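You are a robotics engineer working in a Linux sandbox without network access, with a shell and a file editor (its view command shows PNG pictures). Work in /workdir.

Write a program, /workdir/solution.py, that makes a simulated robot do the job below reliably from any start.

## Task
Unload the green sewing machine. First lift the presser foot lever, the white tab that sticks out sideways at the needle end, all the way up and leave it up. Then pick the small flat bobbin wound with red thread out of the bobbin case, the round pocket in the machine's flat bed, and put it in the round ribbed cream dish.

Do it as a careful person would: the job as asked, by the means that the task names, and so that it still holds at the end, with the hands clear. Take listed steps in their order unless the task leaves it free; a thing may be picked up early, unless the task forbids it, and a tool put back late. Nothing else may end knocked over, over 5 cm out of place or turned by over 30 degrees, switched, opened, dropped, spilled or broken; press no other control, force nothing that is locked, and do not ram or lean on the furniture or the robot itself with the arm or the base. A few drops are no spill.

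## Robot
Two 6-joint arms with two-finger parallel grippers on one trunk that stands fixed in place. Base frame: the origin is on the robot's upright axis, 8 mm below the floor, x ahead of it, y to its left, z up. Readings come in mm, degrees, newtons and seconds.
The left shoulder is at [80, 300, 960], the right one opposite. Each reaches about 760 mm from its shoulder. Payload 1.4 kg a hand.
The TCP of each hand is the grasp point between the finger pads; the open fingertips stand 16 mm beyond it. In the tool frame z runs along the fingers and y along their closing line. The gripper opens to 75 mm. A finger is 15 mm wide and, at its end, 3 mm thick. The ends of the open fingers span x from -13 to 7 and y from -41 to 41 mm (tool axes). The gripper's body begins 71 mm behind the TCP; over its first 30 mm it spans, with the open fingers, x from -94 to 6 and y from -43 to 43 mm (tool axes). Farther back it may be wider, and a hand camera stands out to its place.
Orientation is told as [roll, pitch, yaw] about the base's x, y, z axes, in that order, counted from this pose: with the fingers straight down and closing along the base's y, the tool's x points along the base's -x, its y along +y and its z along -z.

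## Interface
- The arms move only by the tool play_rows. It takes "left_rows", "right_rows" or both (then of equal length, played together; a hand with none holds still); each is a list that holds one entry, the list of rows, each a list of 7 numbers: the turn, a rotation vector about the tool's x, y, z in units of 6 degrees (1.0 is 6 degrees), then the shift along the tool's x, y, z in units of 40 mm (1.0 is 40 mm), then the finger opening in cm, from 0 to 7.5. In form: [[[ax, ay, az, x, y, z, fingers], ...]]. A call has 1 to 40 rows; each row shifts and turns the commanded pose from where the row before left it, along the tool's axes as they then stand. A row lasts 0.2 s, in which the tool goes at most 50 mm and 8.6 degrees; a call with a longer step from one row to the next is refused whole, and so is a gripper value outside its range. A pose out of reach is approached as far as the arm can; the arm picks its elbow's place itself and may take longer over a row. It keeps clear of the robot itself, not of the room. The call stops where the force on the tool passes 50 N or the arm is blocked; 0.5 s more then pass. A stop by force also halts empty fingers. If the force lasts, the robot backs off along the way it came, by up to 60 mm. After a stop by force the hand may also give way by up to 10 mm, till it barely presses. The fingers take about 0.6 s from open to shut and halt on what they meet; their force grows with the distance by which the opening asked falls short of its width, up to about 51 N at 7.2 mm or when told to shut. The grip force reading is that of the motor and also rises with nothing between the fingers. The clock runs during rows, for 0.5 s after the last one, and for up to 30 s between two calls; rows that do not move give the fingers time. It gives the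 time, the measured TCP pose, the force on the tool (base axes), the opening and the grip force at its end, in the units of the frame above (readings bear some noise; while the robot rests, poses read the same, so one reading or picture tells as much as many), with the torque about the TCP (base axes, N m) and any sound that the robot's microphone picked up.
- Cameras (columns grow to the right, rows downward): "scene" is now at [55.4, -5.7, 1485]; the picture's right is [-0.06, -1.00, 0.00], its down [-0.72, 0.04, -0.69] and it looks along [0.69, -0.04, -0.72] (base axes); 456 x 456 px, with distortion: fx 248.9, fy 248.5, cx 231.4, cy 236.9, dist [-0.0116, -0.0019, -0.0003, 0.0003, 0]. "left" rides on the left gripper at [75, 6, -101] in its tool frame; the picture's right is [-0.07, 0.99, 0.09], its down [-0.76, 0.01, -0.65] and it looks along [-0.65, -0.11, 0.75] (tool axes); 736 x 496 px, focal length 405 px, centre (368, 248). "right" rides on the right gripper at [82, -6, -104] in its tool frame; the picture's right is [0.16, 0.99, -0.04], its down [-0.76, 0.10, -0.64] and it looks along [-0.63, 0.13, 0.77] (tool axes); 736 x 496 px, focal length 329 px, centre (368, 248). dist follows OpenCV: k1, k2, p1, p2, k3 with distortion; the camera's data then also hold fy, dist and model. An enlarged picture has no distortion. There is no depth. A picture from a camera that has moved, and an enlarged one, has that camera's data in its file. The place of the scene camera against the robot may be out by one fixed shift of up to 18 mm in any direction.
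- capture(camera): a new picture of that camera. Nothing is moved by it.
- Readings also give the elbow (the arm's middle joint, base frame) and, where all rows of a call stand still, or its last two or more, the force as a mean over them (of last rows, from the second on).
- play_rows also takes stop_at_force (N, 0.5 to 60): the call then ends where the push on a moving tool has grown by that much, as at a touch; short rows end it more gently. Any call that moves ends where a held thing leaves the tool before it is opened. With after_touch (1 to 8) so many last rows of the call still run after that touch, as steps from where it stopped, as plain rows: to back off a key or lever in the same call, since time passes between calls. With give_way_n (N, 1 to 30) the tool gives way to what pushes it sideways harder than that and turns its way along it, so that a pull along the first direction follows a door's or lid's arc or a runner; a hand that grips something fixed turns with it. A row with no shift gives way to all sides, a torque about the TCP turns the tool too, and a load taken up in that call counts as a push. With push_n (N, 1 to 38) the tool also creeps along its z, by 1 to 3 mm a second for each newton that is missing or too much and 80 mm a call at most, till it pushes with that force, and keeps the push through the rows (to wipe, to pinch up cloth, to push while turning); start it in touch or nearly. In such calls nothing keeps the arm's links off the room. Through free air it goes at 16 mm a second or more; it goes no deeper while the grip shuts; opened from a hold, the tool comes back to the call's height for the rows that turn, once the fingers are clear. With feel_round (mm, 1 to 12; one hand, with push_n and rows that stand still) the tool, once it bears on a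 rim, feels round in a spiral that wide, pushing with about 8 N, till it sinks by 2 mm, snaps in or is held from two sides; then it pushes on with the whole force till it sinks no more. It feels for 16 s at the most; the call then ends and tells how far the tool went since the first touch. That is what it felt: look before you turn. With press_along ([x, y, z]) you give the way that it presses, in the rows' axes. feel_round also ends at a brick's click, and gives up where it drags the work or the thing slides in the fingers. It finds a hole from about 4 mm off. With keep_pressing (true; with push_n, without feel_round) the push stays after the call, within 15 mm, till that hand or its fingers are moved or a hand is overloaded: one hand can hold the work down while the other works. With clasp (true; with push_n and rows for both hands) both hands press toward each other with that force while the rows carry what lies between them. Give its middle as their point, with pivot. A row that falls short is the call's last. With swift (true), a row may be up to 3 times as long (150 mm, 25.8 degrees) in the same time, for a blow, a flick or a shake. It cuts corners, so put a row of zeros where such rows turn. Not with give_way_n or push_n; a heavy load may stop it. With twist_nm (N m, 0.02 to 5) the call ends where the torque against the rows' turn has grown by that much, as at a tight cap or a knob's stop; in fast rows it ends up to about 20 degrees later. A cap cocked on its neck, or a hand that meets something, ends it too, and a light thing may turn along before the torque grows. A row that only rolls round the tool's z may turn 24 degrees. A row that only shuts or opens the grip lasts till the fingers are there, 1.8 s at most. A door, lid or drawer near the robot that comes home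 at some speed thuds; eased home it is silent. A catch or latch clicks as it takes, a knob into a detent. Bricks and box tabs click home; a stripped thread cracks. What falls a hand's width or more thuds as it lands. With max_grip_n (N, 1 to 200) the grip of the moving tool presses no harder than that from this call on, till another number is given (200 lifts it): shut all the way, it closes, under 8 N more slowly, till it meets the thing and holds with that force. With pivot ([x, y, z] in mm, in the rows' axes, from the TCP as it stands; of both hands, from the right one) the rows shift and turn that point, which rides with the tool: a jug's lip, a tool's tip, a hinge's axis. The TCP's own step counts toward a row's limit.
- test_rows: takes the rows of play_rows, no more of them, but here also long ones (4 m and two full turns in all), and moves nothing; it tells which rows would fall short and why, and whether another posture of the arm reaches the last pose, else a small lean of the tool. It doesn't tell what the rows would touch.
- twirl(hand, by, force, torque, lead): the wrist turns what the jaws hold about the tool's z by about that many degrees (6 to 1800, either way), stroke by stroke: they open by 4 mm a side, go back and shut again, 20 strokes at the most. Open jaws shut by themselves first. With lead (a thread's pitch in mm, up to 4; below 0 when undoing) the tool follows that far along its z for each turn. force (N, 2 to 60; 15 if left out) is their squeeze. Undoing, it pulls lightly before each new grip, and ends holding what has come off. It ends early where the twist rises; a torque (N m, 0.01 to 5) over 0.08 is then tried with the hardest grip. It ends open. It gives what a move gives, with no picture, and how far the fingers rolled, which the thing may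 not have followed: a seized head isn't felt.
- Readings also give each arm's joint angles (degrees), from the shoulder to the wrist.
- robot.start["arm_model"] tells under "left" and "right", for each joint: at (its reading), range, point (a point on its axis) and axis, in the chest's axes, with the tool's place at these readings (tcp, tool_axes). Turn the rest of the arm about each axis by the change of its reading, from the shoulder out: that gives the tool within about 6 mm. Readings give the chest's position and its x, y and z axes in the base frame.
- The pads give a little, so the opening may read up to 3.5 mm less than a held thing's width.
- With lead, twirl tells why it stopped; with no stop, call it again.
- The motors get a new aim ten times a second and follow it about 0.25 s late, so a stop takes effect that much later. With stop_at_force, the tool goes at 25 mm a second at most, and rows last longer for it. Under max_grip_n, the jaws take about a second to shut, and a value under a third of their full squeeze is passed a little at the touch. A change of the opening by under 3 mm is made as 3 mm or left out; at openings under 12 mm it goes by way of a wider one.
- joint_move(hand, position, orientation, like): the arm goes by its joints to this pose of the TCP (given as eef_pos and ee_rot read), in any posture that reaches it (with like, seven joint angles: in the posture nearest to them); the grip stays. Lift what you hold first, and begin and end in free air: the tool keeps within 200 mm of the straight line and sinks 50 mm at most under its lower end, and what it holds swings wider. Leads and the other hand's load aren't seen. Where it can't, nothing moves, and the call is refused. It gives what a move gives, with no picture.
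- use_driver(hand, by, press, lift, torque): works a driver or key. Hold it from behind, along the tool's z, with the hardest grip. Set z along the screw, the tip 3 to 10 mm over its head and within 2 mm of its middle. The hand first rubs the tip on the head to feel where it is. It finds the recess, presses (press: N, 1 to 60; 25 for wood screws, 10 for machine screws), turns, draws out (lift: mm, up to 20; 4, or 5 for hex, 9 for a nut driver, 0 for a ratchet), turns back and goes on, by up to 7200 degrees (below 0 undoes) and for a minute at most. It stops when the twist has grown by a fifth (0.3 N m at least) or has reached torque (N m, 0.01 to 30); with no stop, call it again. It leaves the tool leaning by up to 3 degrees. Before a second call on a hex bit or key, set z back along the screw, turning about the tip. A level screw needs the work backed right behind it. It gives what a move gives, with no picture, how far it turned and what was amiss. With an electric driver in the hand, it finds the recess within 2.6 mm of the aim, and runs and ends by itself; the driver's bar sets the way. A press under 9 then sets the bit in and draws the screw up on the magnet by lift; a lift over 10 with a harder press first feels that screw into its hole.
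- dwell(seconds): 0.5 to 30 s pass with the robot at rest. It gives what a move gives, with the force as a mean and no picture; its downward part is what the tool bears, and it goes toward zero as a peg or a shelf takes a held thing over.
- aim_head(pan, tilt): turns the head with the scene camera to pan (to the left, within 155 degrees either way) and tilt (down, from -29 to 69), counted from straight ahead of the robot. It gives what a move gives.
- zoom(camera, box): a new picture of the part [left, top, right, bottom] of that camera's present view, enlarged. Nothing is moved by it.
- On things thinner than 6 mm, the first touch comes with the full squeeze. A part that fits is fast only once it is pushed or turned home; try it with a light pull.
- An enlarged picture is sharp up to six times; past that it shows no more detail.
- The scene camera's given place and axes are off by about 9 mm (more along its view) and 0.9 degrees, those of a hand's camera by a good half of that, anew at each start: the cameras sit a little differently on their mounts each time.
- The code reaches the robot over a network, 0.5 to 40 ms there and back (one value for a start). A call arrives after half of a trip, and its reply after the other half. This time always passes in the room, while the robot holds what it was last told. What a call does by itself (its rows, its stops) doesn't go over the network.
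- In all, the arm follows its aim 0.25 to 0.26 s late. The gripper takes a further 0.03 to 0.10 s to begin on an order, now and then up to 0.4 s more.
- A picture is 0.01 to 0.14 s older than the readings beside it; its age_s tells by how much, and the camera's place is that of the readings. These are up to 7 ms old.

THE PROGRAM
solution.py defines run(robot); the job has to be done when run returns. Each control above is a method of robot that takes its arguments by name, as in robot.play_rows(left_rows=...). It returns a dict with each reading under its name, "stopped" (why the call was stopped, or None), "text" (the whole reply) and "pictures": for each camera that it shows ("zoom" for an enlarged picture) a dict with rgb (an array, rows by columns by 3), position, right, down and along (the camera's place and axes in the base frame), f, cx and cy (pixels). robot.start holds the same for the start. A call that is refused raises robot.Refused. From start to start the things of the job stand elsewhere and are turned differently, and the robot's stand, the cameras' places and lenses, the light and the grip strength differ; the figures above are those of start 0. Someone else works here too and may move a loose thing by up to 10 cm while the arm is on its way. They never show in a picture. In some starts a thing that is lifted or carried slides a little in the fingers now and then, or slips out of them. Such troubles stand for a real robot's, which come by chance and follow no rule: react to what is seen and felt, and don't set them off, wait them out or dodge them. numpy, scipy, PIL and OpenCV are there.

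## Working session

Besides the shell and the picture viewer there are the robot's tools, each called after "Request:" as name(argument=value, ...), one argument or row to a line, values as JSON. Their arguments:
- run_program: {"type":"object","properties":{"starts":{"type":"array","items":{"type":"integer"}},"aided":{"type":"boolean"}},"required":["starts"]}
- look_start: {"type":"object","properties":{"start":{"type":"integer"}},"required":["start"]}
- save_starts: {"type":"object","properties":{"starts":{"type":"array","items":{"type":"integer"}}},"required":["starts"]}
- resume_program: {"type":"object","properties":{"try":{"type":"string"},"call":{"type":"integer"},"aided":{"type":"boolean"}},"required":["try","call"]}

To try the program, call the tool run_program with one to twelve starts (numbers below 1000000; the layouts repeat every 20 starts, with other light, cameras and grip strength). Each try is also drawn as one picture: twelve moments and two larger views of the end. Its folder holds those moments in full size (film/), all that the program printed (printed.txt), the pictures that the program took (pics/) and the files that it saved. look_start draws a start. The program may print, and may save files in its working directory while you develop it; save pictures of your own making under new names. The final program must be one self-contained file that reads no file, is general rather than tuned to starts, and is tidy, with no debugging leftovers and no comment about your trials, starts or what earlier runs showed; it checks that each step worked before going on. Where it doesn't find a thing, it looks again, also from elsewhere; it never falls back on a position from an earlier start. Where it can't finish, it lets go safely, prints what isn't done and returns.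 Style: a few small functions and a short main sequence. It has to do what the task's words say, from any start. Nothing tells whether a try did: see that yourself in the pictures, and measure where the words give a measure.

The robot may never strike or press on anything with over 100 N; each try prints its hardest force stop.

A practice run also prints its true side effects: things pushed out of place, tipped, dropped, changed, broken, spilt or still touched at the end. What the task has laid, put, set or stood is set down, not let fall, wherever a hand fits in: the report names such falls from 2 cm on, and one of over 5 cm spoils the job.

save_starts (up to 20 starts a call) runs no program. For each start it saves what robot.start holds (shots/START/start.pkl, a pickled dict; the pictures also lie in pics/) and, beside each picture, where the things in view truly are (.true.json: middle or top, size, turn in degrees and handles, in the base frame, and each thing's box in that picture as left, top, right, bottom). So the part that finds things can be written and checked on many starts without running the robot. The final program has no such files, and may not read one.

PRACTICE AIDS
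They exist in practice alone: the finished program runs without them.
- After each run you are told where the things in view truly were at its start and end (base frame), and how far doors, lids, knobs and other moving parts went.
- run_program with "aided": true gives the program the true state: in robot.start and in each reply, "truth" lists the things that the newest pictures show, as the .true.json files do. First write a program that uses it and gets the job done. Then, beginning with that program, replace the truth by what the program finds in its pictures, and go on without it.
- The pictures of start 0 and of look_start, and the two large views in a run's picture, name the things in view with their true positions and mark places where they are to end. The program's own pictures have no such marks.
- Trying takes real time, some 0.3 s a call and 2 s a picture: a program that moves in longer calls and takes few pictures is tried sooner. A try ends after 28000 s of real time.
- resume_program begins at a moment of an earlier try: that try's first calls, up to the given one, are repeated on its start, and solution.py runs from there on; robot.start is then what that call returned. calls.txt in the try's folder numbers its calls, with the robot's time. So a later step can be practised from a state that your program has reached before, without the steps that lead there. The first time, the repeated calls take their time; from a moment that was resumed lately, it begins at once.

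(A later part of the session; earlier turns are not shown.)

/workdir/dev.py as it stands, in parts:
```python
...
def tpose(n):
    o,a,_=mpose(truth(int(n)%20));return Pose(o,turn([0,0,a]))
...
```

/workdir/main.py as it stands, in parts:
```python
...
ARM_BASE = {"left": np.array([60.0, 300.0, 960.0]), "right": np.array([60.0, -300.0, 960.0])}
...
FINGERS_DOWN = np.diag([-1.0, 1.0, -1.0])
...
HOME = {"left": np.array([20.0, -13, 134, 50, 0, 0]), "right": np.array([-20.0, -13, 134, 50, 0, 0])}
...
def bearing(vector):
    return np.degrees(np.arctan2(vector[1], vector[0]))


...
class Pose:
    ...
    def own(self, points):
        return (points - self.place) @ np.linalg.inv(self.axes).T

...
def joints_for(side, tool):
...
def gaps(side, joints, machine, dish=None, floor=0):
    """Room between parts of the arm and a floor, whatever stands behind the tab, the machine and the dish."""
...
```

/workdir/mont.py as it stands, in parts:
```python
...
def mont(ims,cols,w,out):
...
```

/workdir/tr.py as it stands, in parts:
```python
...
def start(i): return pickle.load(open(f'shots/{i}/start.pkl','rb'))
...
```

```bash
cd /workdir && sed -n 330,900p main.py
```

```text
              for tip in np.vstack([np.zeros(3), grid((3, 3, 3), (6, 6, 6))])]
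    score, pose = best(fit(view, outline, GREEN, start, (24, 16, 12, 8, 5, 3), tilt=6, spin=6) for start in starts)
    return score, Pose(pose.at(-spot), pose.axes)


def find_fingers(view, tool, width):
    edge = FINGER_EDGE + [0, width / 2, 0]
    shape = np.concatenate([strokes(edge, least=15), strokes(edge[::-1] * [1, -1, 1], least=15)])
    _, start = search(view, lambda eye: shape, DARK, tool, grid((14, 14, 24), (1, 1, 4)) @ view.axes, view.f / 200)
    return fit(view, lambda eye: shape, DARK, start, view.f / np.array([120, 140, 200, 280, 350]), 10, 0.3, 0.3)


def lever_rise(view, machine):
    """How far the lever stands above its lowest place."""
    shifts = (grid((0, 2, 10), (1, 1, 0.5)) + TAB_TRAVEL / 2 * UP) @ machine.axes.T
    _, lever = search(view, lever_outline, None, Pose(machine.at(TAB), machine.axes), shifts, 1.5)
    return machine.own(lever.place)[2] - TAB[2]


def find_bobbin(view, machine, spot):
    """The bobbin near a spot: seated in the pocket, lying flat, or standing on its rim."""
    def attempt(axes, sunk, tilt):
        outline = functools.partial(thread_outline, sunk=sunk)
        shifts = grid((10, 10, 16), (1, 1, 8)) @ [*view.axes[:2], unit(machine.at(spot) - view.eye)]
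        _, start = search(view, outline, RED, Pose(machine.at(spot), axes), shifts, view.f / 150)
        return fit(view, outline, RED, start, view.f / np.array([90, 120, 140, 200, 280, 350]), 30, tilt, tilt)

    found = attempt(machine.axes, np.linalg.norm(spot - POCKET) < 15, 1)
    if found[0] > 0.7:
        return found
    return best([found] + [attempt(machine.axes @ turn(yaw * UP) @ turn([tip, 0, 0]), False, 20)
                           for tip in (25, 90) for yaw in range(0, 360, 30)])


def find_dish(view, guess, reaches, sizes=(1,), **slack):
    """The dish within about reaches (along its x, y, z) of a guess."""
    pixels_per_mm = view.f / np.linalg.norm(guess.place - view.eye)
    shifts = grid((22.5, 22.5, reaches[2]), (5, 5, 12)) @ guess.axes.T
    starts = [search(view, dish_outline, CREAM, Pose(guess.at(tile), guess.axes * size), shifts, 3 * pixels_per_mm + 1)
              for tile in grid((*reaches[:2], 0), (50, 50, 1)) for size in sizes]
    spans = np.maximum(2, pixels_per_mm * np.array([7, 5, 3.5, 2.5, 2]))
    return best(fit(view, dish_outline, CREAM, start, spans, **slack) for start in leading(starts, 12))


def red_patches(view):
    """For each red patch its line of sight, as long as the focal length, and its width in pixels."""
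    redness = view.colours @ RED
    redness -= np.nanpercentile(redness, 80)
    _, labels, boxes, centres = cv2.connectedComponentsWithStats(np.uint8(redness > 0.5))
    return [(np.r_[centres[label] - view.centre, view.f] @ view.axes, boxes[label, 2:4].max())
            for label in np.unique(labels[redness > 0.72])]


def reds_at_height(view, frame, height):
    """Red things as small as the bobbin, taken to lie at a height in some frame; gives their places in it."""
    eye, spots = frame.own(view.eye), []
    for ray, width in red_patches(view):
        ray = frame.own(view.eye + ray) - eye
        mm_per_pixel = (height - eye[2]) / ray[2]
        if 6 < width * mm_per_pixel < 32:
            spots.append(eye + ray * mm_per_pixel)
    return spots


def red_in_dish(view, dish):
    return any(np.hypot(*spot[:2]) < DISH_MOUTH[0] for spot in reds_at_height(view, dish, DISH_MOUTH[1]))


def flange_in_dish(view, dish):
    """Whether the bobbin's round top shows in the dish, whose rim may hide the thread."""
    _, start = search(view, flange_outline, None, Pose(dish.at(20 * UP), np.eye(3)), grid((18, 18, 0), (1, 1, 1)), 1.5)
    return fit(view, flange_outline, None, start, (3, 2), shift=3)[0] > 0.65


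def resting(spot):
    """Where the bobbin would lie on the bed or the table under a spot."""
    return np.r_[spot[:2], THREAD_HALF + BED_TOP * (np.abs(spot[:2]) < BED_HALF).all()]


def red_spots(view, machine):
    """Where small red things lie on the bed or the table, in the machine's frame."""
    spots = [spot for level in (BED_TOP, 0) for spot in reds_at_height(view, machine, level + THREAD_HALF)]
    return [spot for spot in spots if np.allclose(spot, resting(spot)) and np.linalg.norm(spot - RED_SWITCH) > 35
            and first_hit(machine.own(view.eye), spot[None])[0] > 1]


def red_near(view, point):
    """The place nearest to a point that lies in line with a small red thing."""
    scaled = [(ray, width, ray @ (point - view.eye) / (ray @ ray)) for ray, width in red_patches(view)]
    places = [view.eye + ray * scale for ray, width, scale in scaled if 8 < width * scale < 32]
    return min((place for place in places if np.linalg.norm(place - point) < 50),
               key=lambda place: np.linalg.norm(place - point), default=point)


# ---------------------------------------------------------------- planning

def dish_gaps(points, dish):
    beside = np.linalg.norm((points - dish.place)[:, :2], axis=1) - DISH_RIM[0] * dish.axes[0, 0]
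    return np.hypot(beside, (points[:, 2] - DISH_RIM[1] * dish.axes[2, 2]).clip(0))


def gaps(side, joints, machine, dish=None, floor=0):
    """Room between parts of the arm and a floor, whatever stands behind the tab, the machine and the dish."""
    (_, elbow, knuckle, wrist), axes = chain(side, joints)
    motor = wrist - 60 * (axes @ turn(-joints[5] * UP))[:, 0]
    points = machine.own(np.vstack([wrist + (HAND_BALLS[:, :3] - WRIST) @ axes.T, motor, knuckle, (knuckle + elbow) / 2]))
    found = [points[:, 2] - floor, 50 - points[:, 0], *([dish_gaps(points, dish)] if dish else [])]
    for low, high, _ in [*BODY, NEEDLE_ZONE]:
        outside = np.maximum(low - points, points - high)
        found.append(np.linalg.norm(outside.clip(0), axis=1) + outside.max(axis=1).clip(max=0))
    return np.min(found, axis=0) - np.r_[HAND_BALLS[:, 3], 36, 45, 50]


def strain(side, tool):
    """How near a pose brings the joints to their ends, or past them."""
    joints = joints_for(side, tool)
    tight = np.exp(-np.minimum(joints - JOINT_LOW, JOINT_HIGH - joints).clip(-30) / 6).sum()
    return 2 * tight + np.linalg.norm(tool_pose(side, joints.clip(JOINT_LOW, JOINT_HIGH)).place - tool.place)


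def plan_grip(side, machine, spot, grip, dish=None):
    """Score and pose of the handiest way to bring the grip's point to a spot of the machine's frame."""
    def scored(swerve, lean):
        axes = machine.axes @ attitude(ahead + swerve, lean, grip.roll)
        tool = Pose(machine.at(spot) - axes @ grip.point, axes)
        close = np.exp(-gaps(side, joints_for(side, tool), machine, dish) / 9).sum()
        if dish:
            line_of_sight = machine.own(tool.at(np.linspace(grip.point, CAMERA, 20)))
            close += np.exp(1 - dish_gaps(line_of_sight, dish).min() / 9)
        awkward = swerve**2 / 30 + ahead**2 / 10 + (lean - grip.best_lean) ** 2 / 3
        awkward += sum(600 * np.exp(-3 * np.square(axes - shunned).sum()) for shunned in grip.shunned)
        return -(200 * max(strain(side, tool), strain(side, tool.backed(40, 0))) + 700 * close + awkward), tool

    ahead = bearing(spot - machine.own(ARM_BASE[side]))
    return best(scored(swerve, lean) for swerve in range(-72, 73, 4) for lean in grip.leans)


def plan_route(side, machine, start, end):
    """Joint angles on a level way from start to end, raised or drawn forward as far as the machine requires."""
    def via(share, height, forward):
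        place = np.r_[((1 - share) * ends[0] + share * ends[1])[:2], height]
        clear_of_trunk = np.hypot(*(place - ARM_BASE[side])[:2]) > 300
        axes = tool_pose(side, (1 - share) * start + share * end).axes
        return joints_for(side, Pose(place - forward * clear_of_trunk * machine.axes[:, 0], axes))

    def scored(up, forward):
        vias = [via(share, ends[:, 2].max() + up, forward).clip(JOINT_LOW, JOINT_HIGH) for share in (0, 0.5, 1)]
        least = [np.min([gaps(side, joints, machine, floor=DISH_RIM[1]) for joints in np.linspace(*leg, 10)], axis=0)
                 for leg in itertools.pairwise([start, *vias, end])]
        return -(np.square((margins - least).clip(0)).sum() + 3 * (up + forward)), [*vias, end]

    margins = np.r_[np.where(HAND_BALLS[:, 2] > -50, 35, 60), 60, 60, 60]
    ends = np.array([tool_pose(side, joints).place for joints in (start, end)])
    return best(scored(up, forward) for up in (0, 30, 70, 130) for forward in (0, 30, 60, 100))[1]


# ---------------------------------------------------------------- the robot

def require(condition, complaint):
    if not condition:
        raise Trouble(complaint)


def otherwise(found, least, fallback):
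    return found[1] if found[0] >= least else fallback


def trusted(found, least, name):
    require(found[0] >= least, f"the {name} was not found")
    return found[1]


class Arm:
    """One arm, led by its joint angles so that their friction can be made up for."""

    def __init__(self, robot, side):
        self.robot, self.side, self.reply = robot, side, robot.start
        self.command = self.goal = self.joints
        self.heading = np.zeros(6)
        self.opening = 60
        self.camera_error, self.camera_score = np.zeros(3), 0

    @property
    def tool(self):
        turned = Rotation.from_euler("xyz", self.reply[f"{self.side}_ee_rot"], degrees=True)
        return Pose(self.reply[f"{self.side}_eef_pos"], turned.as_matrix() @ FINGERS_DOWN)

    @property
    def joints(self):
        return joints_for(self.side, self.tool)

    @property
    def width(self):
        return self.reply[f"{self.side}_gripper_width"]

    def lead(self):
        """How far the command has to lie ahead of the goal, for the way each joint last went."""
        load = np.linalg.norm((tool_pose(self.side, self.goal).place - ARM_BASE[self.side])[:2]) / 720
        return [0, -0.3 * load, 0.3, -0.2, 0, 0] + self.heading * [0.15, 0.15 + 0.7 * load, 0.35, 0.35, 0.25, 0.25]

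    def send(self, commands, rest):
        """Play joint commands, then rest for some rows."""
        rows = []
        for joints in commands:
            start, self.command = tool_pose(self.side, self.command), joints.clip(JOINT_LOW, JOINT_HIGH)
            end = tool_pose(self.side, self.command)
            twist, shift = turn_of(start.axes.T @ end.axes), start.own(end.place)
            count = int(max(np.linalg.norm(shift) / 45, np.linalg.norm(twist) / 8)) + 1
            rows += [[*twist / count / 6, *shift @ turn(twist * done / count) / count / 40] for done in range(count)]
        rows = [[*map(float, row), self.opening / 10] for row in rows + [[0] * 6] * rest]
        for first in range(0, len(rows), 40):
            self.reply = self.robot.play_rows(**{f"{self.side}_rows": [rows[first:first + 40]]})
            if self.reply["stopped"] or "out of reach" in self.reply["text"]:
                self.command = self.goal = self.joints
                raise Trouble(self.reply["stopped"] or "a pose was out of reach")

    def follow(self, goals, rest=2):
        commands = []
        for goal in np.clip(goals, JOINT_LOW, JOINT_HIGH):
            count = int(np.linalg.norm((goal - self.goal) / [4, 4, 6.5, 8, 8, 10])) + 1
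            for joints in np.linspace(self.goal, goal, count + 1)[1:]:
                self.heading, self.goal = np.clip(self.heading + 10 * (joints - self.goal), -1, 1), joints
                commands.append(joints + self.lead())
        self.send(commands, rest)

    def travel(self, machine, tool):
        self.follow(plan_route(self.side, machine, self.goal, joints_for(self.side, tool).clip(JOINT_LOW, JOINT_HIGH)))
        require(np.linalg.norm(self.tool.place - tool.place) < 50, "the hand did not get where it was sent")

    def line(self, tool, step=10):
        start = tool_pose(self.side, self.goal)
        twist, shift = turn_of(start.axes.T @ tool.axes), tool.place - start.place
        count = int(max(np.linalg.norm(shift) / step, np.linalg.norm(twist) / 6)) + 1
        self.follow([joints_for(self.side, Pose(start.place + shift * share, start.axes @ turn(twist * share)))
                     for share in np.linspace(0, 1, count + 1)[1:]])

    def reach(self, tool):
        """Go straight to a pose in free air and take out the error that is left."""
        self.line(tool)
        for _ in range(3):
            if np.linalg.norm((self.tool.place - tool_pose(self.side, self.goal).place) * [1, 1, 0.6]) < 1.5:
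                break
            error, lead = self.goal - self.joints, self.lead()
            self.heading = np.clip(self.heading + 5 * error, -1, 1)
            self.send([self.command + 0.8 * error + self.lead() - lead], rest=1)

    def rise(self, height):
        self.line(tool_pose(self.side, self.goal).backed(0, height))

    def fingers(self, opening):
        self.opening = opening
        self.send([], rest=2)

    def holds_bobbin(self):
        return self.opening == 0 and 7 < self.width < 26

    def look(self, point=None, radius=None, with_hand=False):
        """A picture from the hand, enlarged round a point if one is given; the hand itself is blanked out."""
        error = self.tool.axes @ self.camera_error
        view = View(self.robot.capture(camera=self.side)["pictures"][self.side], error)
        if point is not None:
            view = View(self.robot.zoom(camera=self.side, box=view.box(point, radius))["pictures"]["zoom"], error)
        if not with_hand:
            finger = FINGER_HULL + [0, self.width / 2, 0]
            for hull in (finger, finger * [1, -1, 1], PALM_HULL):
                view.blank(self.tool.at(hull))
        return view

    def calibrate(self):
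        """Measure where the camera truly sits by the open fingers in its picture."""
        if self.camera_score < 0.85:
            score, seen = find_fingers(self.look(self.tool.place, 40, with_hand=True), self.tool, self.width)
            if score > max(self.camera_score, 0.45):
                self.camera_error, self.camera_score = self.camera_error - self.tool.own(seen.place), score
        require(self.camera_score > 0, "the fingertips were not found")


class Room:
    """The arms and what is known: the machine in the base frame, all else in the machine's frame."""

    def __init__(self, robot):
        self.robot = robot
        self.arms = [Arm(robot, side) for side in ARM_BASE]
        self.camera_error = np.zeros(3)
        self.machine = self.dish = self.other_reds = None
        self.bobbin = self.taken_from = POCKET
        self.failed_grips = []

    def zoom(self, box):
        return View(self.robot.zoom(camera="scene", box=box)["pictures"]["zoom"], self.camera_error)

    def overview(self):
        return self.zoom([0, 0, *self.robot.start["pictures"]["scene"]["rgb"].shape[1::-1]])

    def calibrate(self, machine, spot):
        """Bring the head camera most of the way into line with a hand's close look at a spot of the machine."""
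        shift = 0.75 * (machine.at(spot) - self.machine.at(spot))
        self.machine, self.camera_error = self.machine.moved(shift), self.camera_error + shift

    def dish_by(self, machine):
        return Pose(machine.at(self.dish.place), machine.axes @ self.dish.axes)

    def carrier(self):
        return next((arm for arm in self.arms if arm.holds_bobbin()), None)

    def handiest_arm(self, spot, grip):
        """The arm that suits a grip best, and its pose for it; the other one goes home."""
        _, tool, arm = best((*plan_grip(arm.side, self.machine, spot, grip, self.dish), arm) for arm in self.arms)
        self.send_home(but=arm)
        return arm, tool

    def send_home(self, but=None):
        """Draw the arms back, clear of the table and of the head camera's view."""
        for arm in self.arms:
            home = HOME[arm.side]
            if arm is not but and not np.allclose(arm.goal, home, atol=0.1):
                arm.follow(plan_route(arm.side, self.machine, arm.goal, home) if self.machine else [home])


# ---------------------------------------------------------------- looking round

def locate_dish(room, overview):
    """Note the dish's place if the head camera sees it on the table in front of the machine."""
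    machine = room.machine
    dish = Pose(machine.at([-250, 100, 0]), machine.axes)
    for radius, reaches in ((420, (150, 500, 0)), (90, (25, 25, 0))):
        view, guess = room.zoom(overview.box(dish.place, radius)), Pose(dish.place, machine.axes)
        view.blank(machine.at(grid((*BED_HALF, 0), (*2 * BED_HALF, 1)) + BED_TOP * UP))
        score, dish = find_dish(view, guess, reaches, sizes=(0.95, 1.05), shift=(30, 30, 1), stretch=7)
    if score > 0.6:
        room.dish = Pose(machine.own(dish.place), machine.axes.T @ dish.axes)


def survey(room):
    """Find the machine and the dish with the head camera, turning the head if they do not show."""
    room.send_home()
    pan, tilt = room.robot.start["head pan, tilt"]
    for next_pan in (30, -30, 0):
        overview = room.overview()
        rough = find_machine(overview)[1]
        view = room.zoom(overview.box(rough.at(110 * UP), 290))
        score, machine = fit(view, machine_outline, GREEN, rough, (10, 6, 4, 3), tilt=1, spin=5)
        if score > 0.5:
            room.machine = Pose(machine.place, turn(bearing(machine.axes[:, 0]) * UP))
            locate_dish(room, overview)
            if room.dish:
                return
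        room.robot.aim_head(pan=pan + next_pan, tilt=tilt)
    raise Trouble(f"the {'dish' if room.machine else 'sewing machine'} was not found")


def head_look(room, spot):
    """A picture of a spot from the head, with the poses of the machine and the dish in it."""
    return room.zoom(room.overview().box(room.machine.at(spot), 280)), room.machine, room.dish_by(room.machine)


def hand_look(room, spot):
    """A picture of a spot from a hand above it, with the poses of the machine and the dish (or None) in it."""
    arm, tool = room.handiest_arm(spot, PEEK)
    arm.opening = 60
    arm.travel(room.machine, tool.backed(40, 0))
    view = arm.look()
    machine = otherwise(find_machine_near(view, room.machine, spot), 0.6, room.machine)
    return view, machine, otherwise(find_dish(view, room.dish_by(machine), (50, 50, 48), tilt=4), 0.52, None)


def seek_bobbin(room):
    """Where to reach for the bobbin, sought from one viewpoint after another; None if it is in the dish.

    As long as it is untouched it lies in the pocket, and all other red things are noted, to be left alone.
    If it shows nowhere, the place left to be looked at is the one that the dish hides.
    """
    places = [room.bobbin, resting(room.dish.place), POCKET]
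    if room.other_reds is None:
        spots = [spot for place in places[1:] for spot in red_spots(*head_look(room, place)[:2])]
        room.other_reds = [spot for spot in spots if np.linalg.norm(spot - POCKET) > 130]
        return POCKET
    for look, place in itertools.product((head_look, hand_look), places):
        view, machine, dish = look(room, place)
        if dish and red_in_dish(view, dish):
            return None
        spots = [spot for spot in red_spots(view, machine) if np.linalg.norm(spot - place) < 250
                 and all(np.linalg.norm(spot - other) > 50 for other in room.other_reds)]
        if spots:
            return min(spots, key=lambda spot: np.linalg.norm(spot - room.bobbin))
    behind_dish = unit((room.dish.place - room.machine.own(np.zeros(3))) * [1, 1, 0])
    return resting(room.dish.place + 60 * behind_dish)


# ---------------------------------------------------------------- the job

def spread_under_tab(arm):
    """Open the fingers little by little, one on the bed and one under the tab; tells whether the lever clicked."""
    clicked = False
    for opening in range(22, 60, 4):
        arm.fingers(opening)
        clicked = clicked or "click" in str(arm.reply.get("heard"))
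        if opening - arm.width > (1.5 if clicked else 7):
            break
    return clicked


def lift_lever(room):
    under_tab = TAB - 27 * UP
    arm, wedge = room.handiest_arm(under_tab, WEDGE)
    arm.opening = 46
    arm.travel(room.machine, wedge.backed(85, 22))
    arm.calibrate()
    machine = trusted(find_machine_near(arm.look(), room.machine, TAB), 0.55, "needle end")
    room.calibrate(machine, TAB)
    wedge = plan_grip(arm.side, machine, under_tab, WEDGE, room.dish)[1]
    try:
        arm.opening = 0
        arm.reach(wedge.backed(40, 0))
        before = machine.at(TAB)
        machine = trusted(find_machine_near(arm.look(), machine, TAB), 0.55, "needle end")
        require(np.linalg.norm(machine.at(TAB) - before) < 15, "two looks at the lever disagree")
        wedge = wedge.moved(machine.at(TAB) - before)
        arm.reach(wedge)
        clicked = spread_under_tab(arm)
    finally:
        arm.fingers(14)
        arm.line(wedge.backed(70, 5))
    view = arm.look()
    rise = lever_rise(view, trusted(find_machine_near(view, machine, TAB), 0.55, "needle end"))
    require(rise > (2 if clicked else TAB_TRAVEL - 2.5), "the lever is not all the way up")


def look_for_bobbin(arm, machine, place):
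    return find_bobbin(arm.look(place, 35), machine, machine.own(place))


def straddle_bobbin(arm, machine, pinch):
    """Set the open fingertips down beside the bobbin, and again if the camera shows them amiss."""
    place = pinch.at(PINCH.point)
    arm.reach(pinch.backed(0, max(22, 35 + place[2] - pinch.at(CAMERA)[2])))
    seen = otherwise(look_for_bobbin(arm, machine, place), 0.55, Pose(place, None)).place
    pinch, place = pinch.moved(seen - place), seen
    for _ in range(3):
        arm.reach(pinch.backed(0, 12))
        arm.line(pinch, step=4)
        score, bobbin = look_for_bobbin(arm, machine, place)
        miss = bobbin.place - arm.tool.at(PINCH.point)
        miss[2] = min(0, miss[2] + THREAD_HALF)
        if score < 0.6 or np.linalg.norm(miss * [1, 1, 2.5]) < 6:
            break
        pinch = pinch.moved(0.8 * miss)


def pick_bobbin(room, spot):
    """Find the bobbin near a spot, pinch it and lift it; gives the arm that holds it."""
    grip = PINCH._replace(shunned=tuple(room.failed_grips))
    arm, pinch = room.handiest_arm(spot, grip)
    room.failed_grips.append(pinch.axes)
    arm.opening = 40
    arm.travel(room.machine, pinch.backed(35, 45).moved(-20 * room.machine.axes[:, 0]))
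    arm.calibrate()
    view = arm.look()
    machine = otherwise(find_machine_near(view, room.machine, spot), 0.6, room.machine)
    room.calibrate(machine, spot)
    bobbin = trusted(look_for_bobbin(arm, machine, red_near(view, machine.at(spot))), 0.4, "bobbin")
    room.bobbin = room.taken_from = machine.own(bobbin.place)
    pinch = plan_grip(arm.side, machine, room.bobbin, grip, room.dish)[1]
    try:
        straddle_bobbin(arm, machine, pinch)
        arm.fingers(0)
    finally:
        arm.rise(35)
    require(arm.holds_bobbin(), "the bobbin is not in the fingers")
    room.failed_grips.clear()
    return arm


def carry_to_dish(room, arm):
    """Bring the bobbin over the dish, following it if it is moved; gives the dish and the pose to let go in."""
    dish = room.dish_by(room.machine)
    for look in range(4):
        release = plan_grip(arm.side, room.machine, room.machine.own(dish.place) + SET_DOWN_HEIGHT * UP, PINCH)[1]
        if look == 0:
            arm.travel(room.machine, release.backed(60, 45))
        else:
            arm.reach(release.backed(25, 38))
        require(arm.holds_bobbin(), "the bobbin is not in the fingers")
        before, dish = dish, trusted(find_dish(arm.look(), dish, (125, 125, 48), tilt=3, stretch=1), 0.5, "dish")
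        if look > 0 and np.linalg.norm(dish.place - before.place) < 12:
            return dish, release.moved(dish.place - before.place)
    raise Trouble("the looks at the dish disagree")


def set_down(arm, release):
    try:
        arm.line(release.backed(0, 55))
        arm.reach(release.backed(0, 15))
        arm.line(release, step=5)
        arm.fingers(30)
    finally:
        arm.rise(70)


def move_bobbin(room):
    arm = room.carrier()
    if not arm:
        spot = seek_bobbin(room)
        if spot is None:
            return
        arm = pick_bobbin(room, spot)
    try:
        dish, release = carry_to_dish(room, arm)
        set_down(arm, release)
    finally:
        room.bobbin = resting(room.machine.own(arm.tool.place))
    arm.travel(room.machine, plan_grip(arm.side, room.machine, room.machine.own(dish.place) + 10 * UP, PEEK)[1])
    view = arm.look()
    dish = trusted(find_dish(view, dish, (25, 25, 24), tilt=3, stretch=1), 0.5, "dish")
    require(red_in_dish(view, dish) or flange_in_dish(view, dish), "the bobbin is not seen in the dish")


def persist(room, step, tries):
    """Try a step until it works, each time after a new look round; tells whether it did."""
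    for _ in range(tries):
        try:
            survey(room)
            step(room)
            return True
        except (Trouble, room.robot.Refused) as trouble:
            print("Trouble:", trouble)
    return False


def withdraw(room):
    """Put the bobbin back where it was taken if it is still held, and take the hands away."""
    try:
        arm = room.carrier()
        if arm:
            release = plan_grip(arm.side, room.machine, room.taken_from + 8 * UP, PINCH, room.dish)[1]
            arm.travel(room.machine, release.backed(0, 60))
            set_down(arm, release)
        room.send_home()
    except (Trouble, room.robot.Refused) as trouble:
        print("The hands are not clear:", trouble)


def run(robot):
    room = Room(robot)
    if not persist(room, lift_lever, 4):
        print("Not done: the lever is not up, and the bobbin is still in the machine.")
    elif not persist(room, move_bobbin, 8):
        print("Not done: the lever is up, but the bobbin is not in the dish.")
    withdraw(room)
```

```bash
cd /workdir && cat dbg.py; echo ------; cat drop.py; echo ------; cat ed.py; echo -----; cat t28.py; echo -----; cat dev.py; echo; cat s2.sh lg.sh sh.py; ls runs | tail -30
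```

```text
# ======== development wrapper
import pickle as _pk
_LOG=[];_TR={}
def _r(x,n=1): return np.round(np.asarray(x,float),n).tolist()
def _p(*a): print(*[str(x).replace(', ',',') for x in a])
class _Proxy:
    def __init__(s,r): s._r=r;s.start=r.start;s.Refused=r.Refused;s.n=0;s._note(r.start)
    def _note(s,r):
        for x in r.get('truth') or []: _TR[x['name']]=x
    def __getattr__(s,name):
        def f(**k):
            r=getattr(s._r,name)(**k);s.n+=1;s._note(r)
            if name=='play_rows':
                sd='left' if 'left_rows' in k else 'right'
                import sys
                fr=sys._getframe(1);A=fr.f_locals.get('self');names=[]
                while fr and len(names)<5: names.append(fr.f_code.co_name);fr=fr.f_back
                names=[n for n in names if n not in('send','follow')]
                _p(f'  #{s.n}',r['time_s'],sd[0],'/'.join(names[:2]),r[sd+'_eef_pos'],'e',_r(r[sd+'_eef_pos']-tool_pose(sd,A.goal).place),'w',r[sd+'_gripper_width'],r['stopped'] or '',*[k+':'+str(v) for k,v in r.items() if not k.startswith(('left_','right_','chest','head','time','text','truth','pictures','stopped','hardest','stops so')) and 'joints allow' not in k])
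            return r
        return f
_vi=View.__init__
def _init(s,picture,camera_error=0):
    _vi(s,picture,camera_error);s.rec=dict(pic=picture,err=camera_error,blank=[])
View.__init__=_init
_vb=View.blank
def _blank(s,p): _vb(s,p);s.rec['blank'].append(p)
View.blank=_blank
def _pl(x):
    if isinstance(x,Pose): return ('Pose',x.place,x.axes)
    if isinstance(x,View): return ('View',x.rec)
    if isinstance(x,(tuple,list)): return [_pl(y) for y in x]
    return x
def _wrap(name):
    f=globals()[name]
    def g(*a,**k):
        o=f(*a,**k);_LOG.append(dict(name=name,a=_pl(a),k=k,o=_pl(o),truth=dict(_TR)))
        if isinstance(o,tuple):
            if name!='find_dish' or k.get('stretch')==8 or 'tilt' in k: _p(name,_r(o[0],2),_r(o[1].at(a[2]) if name=='find_machine_near' else a[1].own(o[1].place) if name=='find_fingers' else o[1].place),'up',_r(unit(o[1].axes[:,2])[:2]*57),'yaw',_r(bearing(o[1].axes[:,0])),_r(np.linalg.norm(o[1].axes,axis=0)[1:]*[90,45]) if name=='find_dish' else '')
        else: _p(name,_r(o))
        return o
    globals()[name]=g
for _n in ('find_machine','find_machine_near','find_fingers','find_bobbin','find_dish','lever_rise','red_spots','red_in_dish','red_near'):
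    if _n in globals(): _wrap(_n)
_fit=fit
def fit(*a,**k):
    o=_fit(*a,**k)
    if k==dict(tilt=1,spin=5): _p('scene fit',_r(o[0],2),_r(o[1].place));_LOG.append(dict(name='find_machine_zoom',a=_pl(a[:1]),k=k,o=_pl(o)))
    return o
_run=run
def run(robot):
    try: _run(_Proxy(robot))
    finally:
        _pk.dump(_LOG,open('log2.pkl','wb'))
    print('\n'*3000)
------

_tv=Arm.travel;_done=[]
def _travel(s,machine,tool):
    import sys
    if sys._getframe(1).f_code.co_name=='carry_to_dish' and not _done:
        _done.append(1);f=(abs(tool.place[0])*7.31)%1*.75;_p('TESTDROP',_r(f,2))
        w=[s.goal]+plan_route(s.side,machine,s.goal,joints_for(s.side,tool).clip(JOINT_LOW,JOINT_HIGH))
        if f>.1: s.follow([w[1],w[1]+(w[2]-w[1])*(f-.1)],rest=0)
        s.opening=40;s.follow(w[1+(f>.1):3]);s.fingers(0);raise Trouble('test drop')
    return _tv(s,machine,tool)
Arm.travel=_travel
------
s=open('main.py').read()
def rep(a,b,n=1):
    global s
    assert s.count(a)==n,(s.count(a),a)
    s=s.replace(a,b)
def between(a,b,new):
    global s
    i=s.index(a);j=s.index(b,i) if b else len(s)
    s=s[:i]+new+s[j:]
def save():
    compile(s,'main.py','exec');open('main.py','w').write(s);open('solution.py','w').write(s+open('dbg.py').read())
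-----
exec(open('dev.py').read())
def yl(M,T):
    z=T.axes[:,2]@M.axes;return int(bearing(z)),int(round(np.degrees(np.arccos(-z[2]))))
U=np.r_[HAND_BALLS[:,2]<-50,True,True,True];t=time.time()
def route(side,M,a,b):
    w=plan_route(side,M,a,b);Q=np.vstack([np.linspace(x,y,25) for x,y in itertools.pairwise([a]+w)]);G=np.array([gaps(side,q,M) for q in Q]).min(0)
    d=M.axes.T@(tool_pose(side,w[1]).place-(tool_pose(side,a).place+tool_pose(side,b).place)/2);up=tool_pose(side,w[1]).place[2]-max(tool_pose(side,x).place[2] for x in(a,b))
    near=min(np.hypot(*(tool_pose(side,q).at(CAMERA)-ARM_BASE[side])[:2]) for q in Q)
    return f'<f{-d[0]:.0f}u{up:.0f} {G[~U].min():.0f}/{G[U].min():.0f}'+(f' N{near:.0f}' if near<95 else '')+'>'
J=lambda s,T:joints_for(s,T).clip(JOINT_LOW,JOINT_HIGH)
for i in range(20):
    M=tpose(i);d=truth(i);r=d['ramekin'];D=Pose(M.own(np.r_[r['centre'][:2],M.place[2]]),np.eye(3));o=f'{i:2}'
    def note(side,T):
        q=J(side,T);sh=int(np.linalg.norm(tool_pose(side,q).place-T.place));return f' {side[0]}{yl(M,T)}g{gaps(side,q,M)[U].min():.0f}'+(f'SH{sh}' if sh else '')+' '
    s,T,side=best((*plan_grip(sd,M,TAB-27*UP,WEDGE,D),sd) for sd in ARM_BASE);o+=route(side,M,HOME[side],J(side,T.backed(85,22)))+note(side,T)
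    s,T,side=best((*plan_grip(sd,M,POCKET,PINCH,D),sd) for sd in ARM_BASE);o+='|'+route(side,M,HOME[side],J(side,T.backed(35,45).moved(-20*M.axes[:,0])))+note(side,T)
    R=plan_grip(side,M,D.place+18*UP,PINCH)[1];o+=route(side,M,J(side,T.backed(0,35)),J(side,R.backed(60,45)))
    P=plan_grip(side,M,D.place+10*UP,PEEK)[1];o+=note(side,P)+'el%d'%np.degrees(np.arcsin(unit(P.at(CAMERA)-M.at(D.place))[2]))+route(side,M,J(side,P),HOME[side])
    print(o.replace(', ',',').replace('-0','0'))
print(time.time()-t,np.hypot(*(tool_pose('left',HOME['left']).at(CAMERA)-ARM_BASE['left'])[:2]))
-----
import pickle,glob,sys,time
exec(open('main.py').read())
from tr import truth,start,mpose
from mont import mont
np.set_printoptions(suppress=True,precision=1,linewidth=220)
def logs(pat):
    for r in sorted(glob.glob(pat)):
        try: yield r.split('start')[-1],{e['tag']:e for e in pickle.load(open(r+'/log.pkl','rb'))}
        except FileNotFoundError: pass
def draw(pic,view,items,text='',k=1):
    im=cv2.resize(pic['rgb'][:,:,::-1],None,fx=k,fy=k,interpolation=cv2.INTER_CUBIC)
    for outline,pose,col in items:
        px,n=view.edge(pose.at(outline(pose.own(view.eye))))
        for p,m in zip((px+.5)*k-.5,n):
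            if np.abs(p).max()<5000: cv2.line(im,tuple((p*16).astype(int).tolist()),tuple(((p+m*3)*16).astype(int).tolist()),col,1,cv2.LINE_AA,4)
    cv2.putText(im,text,(5,25),0,.8,(0,255,255),2);return im
def undist(p):
    if 'dist' not in p: return p
    K=np.array([[p['f'],0,p['cx']-.5],[0,p.get('fy',p['f']),p['cy']-.5],[0,0,1]]);N=K.copy();N[1,1]=p['f']
    return dict(p,rgb=cv2.undistort(p['rgb'],K,np.array(p['dist']),None,N))
def tpose(n):
    o,a,_=mpose(truth(int(n)%20));return Pose(o,turn([0,0,a]))
def un(x):
    if isinstance(x,tuple) and x[0]=='Pose': return Pose(x[1],x[2])
    if isinstance(x,tuple) and x[0]=='View':
        v=View(x[1]['pic'],x[1]['err']);v.pic=x[1]['pic']
        for b in x[1]['blank']: v.blank(b)
        return v
    if isinstance(x,list): return [un(y) for y in x]
    return x
def logs2(*pats):
    for r in sorted(sum((glob.glob(p) for p in pats),[])):
        try: yield r.split('start')[-1],pickle.load(open(r+'/log2.pkl','rb'))
        except FileNotFoundError: pass
def show(e,n='',o=None):
    a=un(e['a']);o=un(e['o']) if o is None else o;v=a[0];nm=e['name'];col=(255,0,255);items=[];txt=''
    if nm.startswith('find_machine'): items=[(machine_outline,o[1],col)]
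    if nm=='find_dish': items=[(dish_outline,o[1],col)]
    if nm=='find_bobbin': items=[(lambda eye:thread_outline(eye,False),o[1],(255,255,0))]
    if nm=='red_in_dish': items=[(dish_outline,a[1],col)];txt=str(o)
    if nm in('tab_rise','lever_rise'): items=[(lever_outline,Pose(a[1].at(TAB+o*UP),a[1].axes),col)];txt='%.1f'%o
    if nm.startswith('find'): txt='%.2f'%o[0]
    im=draw(v.pic,v,items,f"{n} {nm.replace('find_','')} {txt}")
    if nm=='red_spots':
        for s in o: cv2.circle(im,tuple(v.pixel(a[1].at(s)).astype(int).tolist()),14,(255,255,0),1)
    return im

sh sm.sh "$@" | sed 's/red_in_dish/rid/g; s/Trouble: /T:/g; s/the bobbin/tb/g; s/  heard:/ /g; s/lever_rise/L/g' | cut -c1-${W:-700}
for r in "$@"; do echo "== $r"; grep -v '^$' $r/printed.txt | cut -c1-${W:-170}; done
exec(open('dev.py').read())
ims=[]
for n,L in logs2(*sys.argv[4:]):
    for t in sys.argv[3].split(','):
        nm,_,k=t.partition(':');E=[e for e in L if e['name'].endswith(nm) and (nm!='dish' or e['o'][0]>.45 or 'tilt' in e['k'])]
        if k: E=E[int(k):][:1]
        ims+=[show(e,n) for e in E]
mont(ims,int(sys.argv[1]),int(sys.argv[2]),'v/a.png')
013_start52
013_start53
013_start56
013_start57
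013_start60
013_start67
014_start45
014_start48
014_start52
014_start53
014_start55
014_start56
014_start62
014_start77
015_start100
015_start103
015_start107
015_start110
015_start114
015_start45
015_start56
015_start62
016_start110
017_start110
018_start100
018_start107
018_start110
018_start112
018_start117
018_start121
```

```bash
cd /workdir && grep -n "homes\|change_view\|DRAWN_BACK" main_v2.py; sed -n '/^class Room/,/^def head_look/p' main_v2.py
```

```text
24:DRAWN_BACK = {"left": np.array([20.0, -13, 134, 50, 0, 0]), "right": np.array([-20.0, -13, 134, 50, 0, 0])}
488:        self.homes = [self.joints, DRAWN_BACK[side]]
614:            if arm is not but and not np.allclose(arm.goal, arm.homes[0], atol=0.1):
615:                arm.follow(plan_route(arm.side, self.machine, arm.goal, arm.homes[0]) if self.machine else arm.homes[:1])
617:    def change_view(self):
620:            arm.homes.reverse()
651:        room.change_view()
686:    room.change_view()
class Room:
    """The arms and what is known: the machine in the base frame, all else in the machine's frame."""

    def __init__(self, robot):
        self.robot = robot
        self.arms = [Arm(robot, side) for side in ARM_BASE]
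        self.machine = self.dish = self.other_reds = None
        self.bobbin = self.taken_from = POCKET

    def zoom(self, box):
        return View(self.robot.zoom(camera="scene", box=box)["pictures"]["zoom"])

    def overview(self):
        return self.zoom([0, 0, *self.robot.start["pictures"]["scene"]["rgb"].shape[1::-1]])

    def dish_by(self, machine):
        return Pose(machine.at(self.dish.place), machine.axes @ self.dish.axes)

    def carrier(self):
        return next((arm for arm in self.arms if arm.holds_bobbin()), None)

    def handiest_arm(self, spot, grip):
        """The arm that suits a grip best, and its pose for it; the other one goes home."""
        _, tool, arm = best((*plan_grip(arm.side, self.machine, spot, grip, self.dish), arm) for arm in self.arms)
        self.send_home(but=arm)
        return arm, tool

    def send_home(self, but=None):
        for arm in self.arms:
            if arm is not but and not np.allclose(arm.goal, arm.homes[0], atol=0.1):
                arm.follow(plan_route(arm.side, self.machine, arm.goal, arm.homes[0]) if self.machine else arm.homes[:1])

    def change_view(self):
        """Draw the arms back out of the head camera's way, or bring them forward again."""
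        for arm in self.arms:
            arm.homes.reverse()
        self.send_home()


# ---------------------------------------------------------------- looking round

def locate_dish(room, overview):
    """Note the dish's place if the head camera sees it on the table; tells whether it does."""
    machine = room.machine
    dish = Pose(machine.at([-160, 100, 0]), machine.axes)
    for radius, reaches in ((420, (250, 500, 0)), (90, (25, 25, 0))):
        view = room.zoom(overview.box(dish.place, radius))
        score, dish = find_dish(view, Pose(dish.place, machine.axes), reaches, shift=(30, 30, 1), stretch=7)
    if score > 0.65:
        room.dish = Pose(machine.own(dish.place), machine.axes.T @ dish.axes)
    return score > 0.65


def survey(room):
    """Find the machine and the dish with the head camera, moving the arms and the head if they are hidden."""
    room.send_home()
    pan, tilt = room.robot.start["head pan, tilt"]
    for least, next_pan in ((0.8, 0), (0.55, 30), (0.5, -30), (0.5, 0), (0.5, 0)):
        overview = room.overview()
        rough = find_machine(overview)[1]
        view = room.zoom(overview.box(rough.at(110 * UP), 290))
        score, machine = fit(view, machine_outline, GREEN, rough, (10, 6, 4, 3), tilt=1, spin=5)
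        if score > (0.5 if room.machine else least):
            room.machine = Pose(machine.place, turn(bearing(machine.axes[:, 0]) * UP))
            if locate_dish(room, overview):
                return
        room.change_view()
        room.robot.aim_head(pan=pan + next_pan, tilt=tilt)
    raise Trouble(f"the {'dish' if room.machine else 'sewing machine'} was not found")


def head_look(room, spot):
```

```bash
cd /workdir && cat tr.py mont.py; cat > t30.py <<'E'
exec(open('dev.py').read())
ims=[]
for i in range(20):
    s=start(i);im=s['pictures']['scene']['rgb'][:,:,::-1].copy();cv2.putText(im,str(i),(5,30),0,1,(0,255,255),2);ims.append(im)
    M=tpose(i);o=f'{i:2} yaw {bearing(M.axes[:,0]):6.1f} M {M.place} robot in M {M.own(np.zeros(3))[:2]}'
    for sd in ARM_BASE:
        T=Pose(s[sd+'_eef_pos'],Rotation.from_euler('xyz',s[sd+'_ee_rot'],degrees=True).as_matrix()@FINGERS_DOWN);q=joints_for(sd,T)
        G=np.array([gaps(sd,x,M) for x in np.linspace(q,HOME[sd],10)])
        o+=f' | {sd[0]} tcp {T.place} g0 {G[0].min():.0f} gmin {G.min():.0f} gend {G[-1].min():.0f}'
    print(o)
mont(ims,5,400,'v/a.png')
E
python t30.py
```

```text
import json,numpy as np,pickle
def truth(i):
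    d={}
    for c in ('scene','left','right'):
        for x in json.load(open(f'shots/{i}/pics/000_{c}.true.json'))['things']: d.setdefault(x['name'],x)
    return d
def start(i): return pickle.load(open(f'shots/{i}/start.pkl','rb'))
def Rz(a):
    a=np.radians(a);return np.array([[np.cos(a),-np.sin(a),0],[np.sin(a),np.cos(a),0],[0,0,1]])
def mpose(d):
    l=d['presser foot lever']
    if 'sewing machine' in d:
        m=d['sewing machine'];o=np.array(m['centre']);o[2]=m['foot_top_z'][0]
        return o,m['yaw']+90,1
    if 'sewing run key' in d:
        ax=d['sewing run key']['axis'];a=np.degrees(np.arctan2(ax[1],ax[0]))
    else:
        v=np.array(l['handles'][0])-l['centre'];a=np.degrees(np.arctan2(v[1],v[0])-np.arctan2(24,2))
    return np.array(l['handles'][0])-Rz(a)@[17,165.5,109],a,0
if __name__=='__main__':
  for i in range(20):
    d=truth(i)
    o,a,ok=mpose(d);R=Rz(a)
    loc=lambda p:np.round(R.T@(np.array(p)-o)).tolist()
    l=d.get('presser foot lever');b=d.get('wound bobbin');r=d.get('ramekin')
    B=o+R@[-100,10,60]
    ds=lambda p:[round(np.linalg.norm(np.array(p[:2])-[60,y])) for y in (300,-300)]
    print(i,'M',o.round(),round(a),ok,'dL',ds(l['handles'][0]),'dB',ds(B),'dR',ds(r['centre']),'R',loc(r['centre']),r['size'],'sh', loc([60,300,960])[:2],loc([60,-300,960])[:2], (loc(b['centre']),b['size']) if b else '', loc(d['potted money plant']['centre']) if 'potted money plant' in d else '', l['now'])
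  print(truth(4)['needle bar'],truth(4)['bobbin winder switch'])
import sys,cv2,numpy as np
def mont(ims,cols,w,out):
    L=[]
    for im in ims:
        if isinstance(im,str): im=cv2.imread(im)
        L.append(cv2.resize(im,(w,int(round(im.shape[0]*w/im.shape[1]))),interpolation=cv2.INTER_AREA if w<im.shape[1] else cv2.INTER_CUBIC))
    h=max(x.shape[0] for x in L)
    L=[np.pad(x,((0,h-x.shape[0]),(0,0),(0,0))) for x in L]
    while len(L)%cols: L.append(np.zeros_like(L[0]))
    cv2.imwrite(out,np.vstack([np.hstack(L[i:i+cols]) for i in range(0,len(L),cols)]))
if __name__=='__main__': mont(sys.argv[4:],int(sys.argv[2]),int(sys.argv[3]),sys.argv[1])
 0 yaw    2.0 M [ 772. -164.  788.] robot in M [-765.8  190.8] | l tcp [397.5 298.6 885.2] g0 83 gmin 83 gend 96 | r tcp [ 397.5 -298.9  884.8] g0 83 gmin 83 gend 96
 1 yaw   83.0 M [605. 428. 774.] robot in M [-498.5  548.3] | l tcp [397.2 302.4 885. ] g0 37 gmin 37 gend 80 | r tcp [ 396.7 -302.3  884.3] g0 96 gmin 96 gend 110
 2 yaw   87.0 M [596. 433. 773.] robot in M [-463.6  572.5] | l tcp [396.6 298.6 885.5] g0 38 gmin 34 gend 63 | r tcp [ 397.9 -302.9  884.7] g0 98 gmin 98 gend 111
 3 yaw   -2.0 M [ 760. -139.  787.] robot in M [-764.4  112.4] | l tcp [397.5 297.6 884.9] g0 84 gmin 84 gend 97 | r tcp [ 399.6 -299.6  884.5] g0 83 gmin 83 gend 97
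 4 yaw   41.0 M [ 737. -174.  788.] robot in M [-442.1  614.8] | l tcp [ 306.3  300.9 1033.5] g0 2 gmin -40 gend -40 | r tcp [ 395.7 -297.3  884.5] g0 82 gmin 82 gend 96
 5 yaw   43.8 M [ 800.2 -103.3  783. ] robot in M [-506.3  628.2] | l tcp [305.8 298.1 884.3] g0 18 gmin 11 gend 20 | r tcp [ 396.5 -302.8  884.3] g0 87 gmin 87 gend 101
 6 yaw   85.0 M [700. 447. 789.] robot in M [-506.3  658.4] | l tcp [397.3 302.7 885.1] g0 82 gmin 82 gend 95 | r tcp [ 396.6 -302.9  883.9] g0 81 gmin 81 gend 95
 7 yaw   46.4 M [821.1 -83.4 783. ] robot in M [-505.9  652.2] | l tcp [304.8 298.  884.7] g0 22 gmin 11 gend 17 | r tcp [ 393.3 -303.1  884.4] g0 87 gmin 87 gend 101
 8 yaw   41.0 M [774. -86. 775.] robot in M [-527.7  572.7] | l tcp [307.5 302.2 885.8] g0 35 gmin 32 gend 45 | r tcp [ 397.9 -299.2  884.7] g0 96 gmin 96 gend 109
 9 yaw   47.8 M [810.3 -77.7 788. ] robot in M [-486.3  652.8] | l tcp [388.5 222.  884. ] g0 16 gmin -21 gend -3 | r tcp [ 393.9 -299.1  884. ] g0 82 gmin 82 gend 96
10 yaw   86.0 M [670. 440. 787.] robot in M [-485.7  637.7] | l tcp [397.1 302.8 883.9] g0 74 gmin 74 gend 81 | r tcp [ 396.3 -302.9  883.9] g0 83 gmin 83 gend 97
11 yaw   45.8 M [762.8  -4.6 777. ] robot in M [-528.5  550.1] | l tcp [398.5 301.5 884.8] g0 -22 gmin -22 gend 40 | r tcp [ 397.6 -300.   884.4] g0 93 gmin 93 gend 107
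12 yaw   39.8 M [840.8 313.9 781. ] robot in M [-847.1  296.4] | l tcp [216.1 617.1 881.9] g0 87 gmin 87 gend 103 | r tcp [ 398.3 -296.5  883.8] g0 89 gmin 89 gend 103
13 yaw   89.0 M [585. 463. 776.] robot in M [-473.1  576.8] | l tcp [397.1 299.7 885.2] g0 37 gmin 37 gend 83 | r tcp [ 396.2 -302.7  884.5] g0 94 gmin 94 gend 108
14 yaw   39.8 M [782.8 -15.1 774. ] robot in M [-592.1  512.2] | l tcp [394.2 299.5 890.3] g0 29 gmin 29 gend 110 | r tcp [ 397.2 -303.3  884.2] g0 96 gmin 96 gend 110
15 yaw    4.0 M [ 780. -103.  786.] robot in M [-770.9  157.2] | l tcp [397.2 300.7 884.7] g0 85 gmin 85 gend 98 | r tcp [ 396.9 -302.1  884.2] g0 84 gmin 84 gend 98
16 yaw   90.0 M [559. 447. 770.] robot in M [-447.  559.] | l tcp [397.9 299.4 885.4] g0 42 gmin 21 gend 62 | r tcp [ 397.  -301.6  884.3] g0 100 gmin 100 gend 114
17 yaw   51.4 M [814.7 -40.5 781. ] robot in M [-476.6  662. ] | l tcp [388.8 221.5 885.4] g0 20 gmin -26 gend -14 | r tcp [ 393.8 -299.2  884.1] g0 89 gmin 89 gend 103
18 yaw   50.0 M [729.  46. 774.] robot in M [-503.8  528.9] | l tcp [396.  301.5 884.2] g0 -36 gmin -37 gend 14 | r tcp [ 396.9 -299.8  884. ] g0 96 gmin 96 gend 110
19 yaw    6.0 M [ 783. -111.  784.] robot in M [-767.1  192.2] | l tcp [396.9 297.9 885.8] g0 88 gmin 88 gend 100 | r tcp [ 397.  -301.3  884.6] g0 86 gmin 86 gend 100
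```

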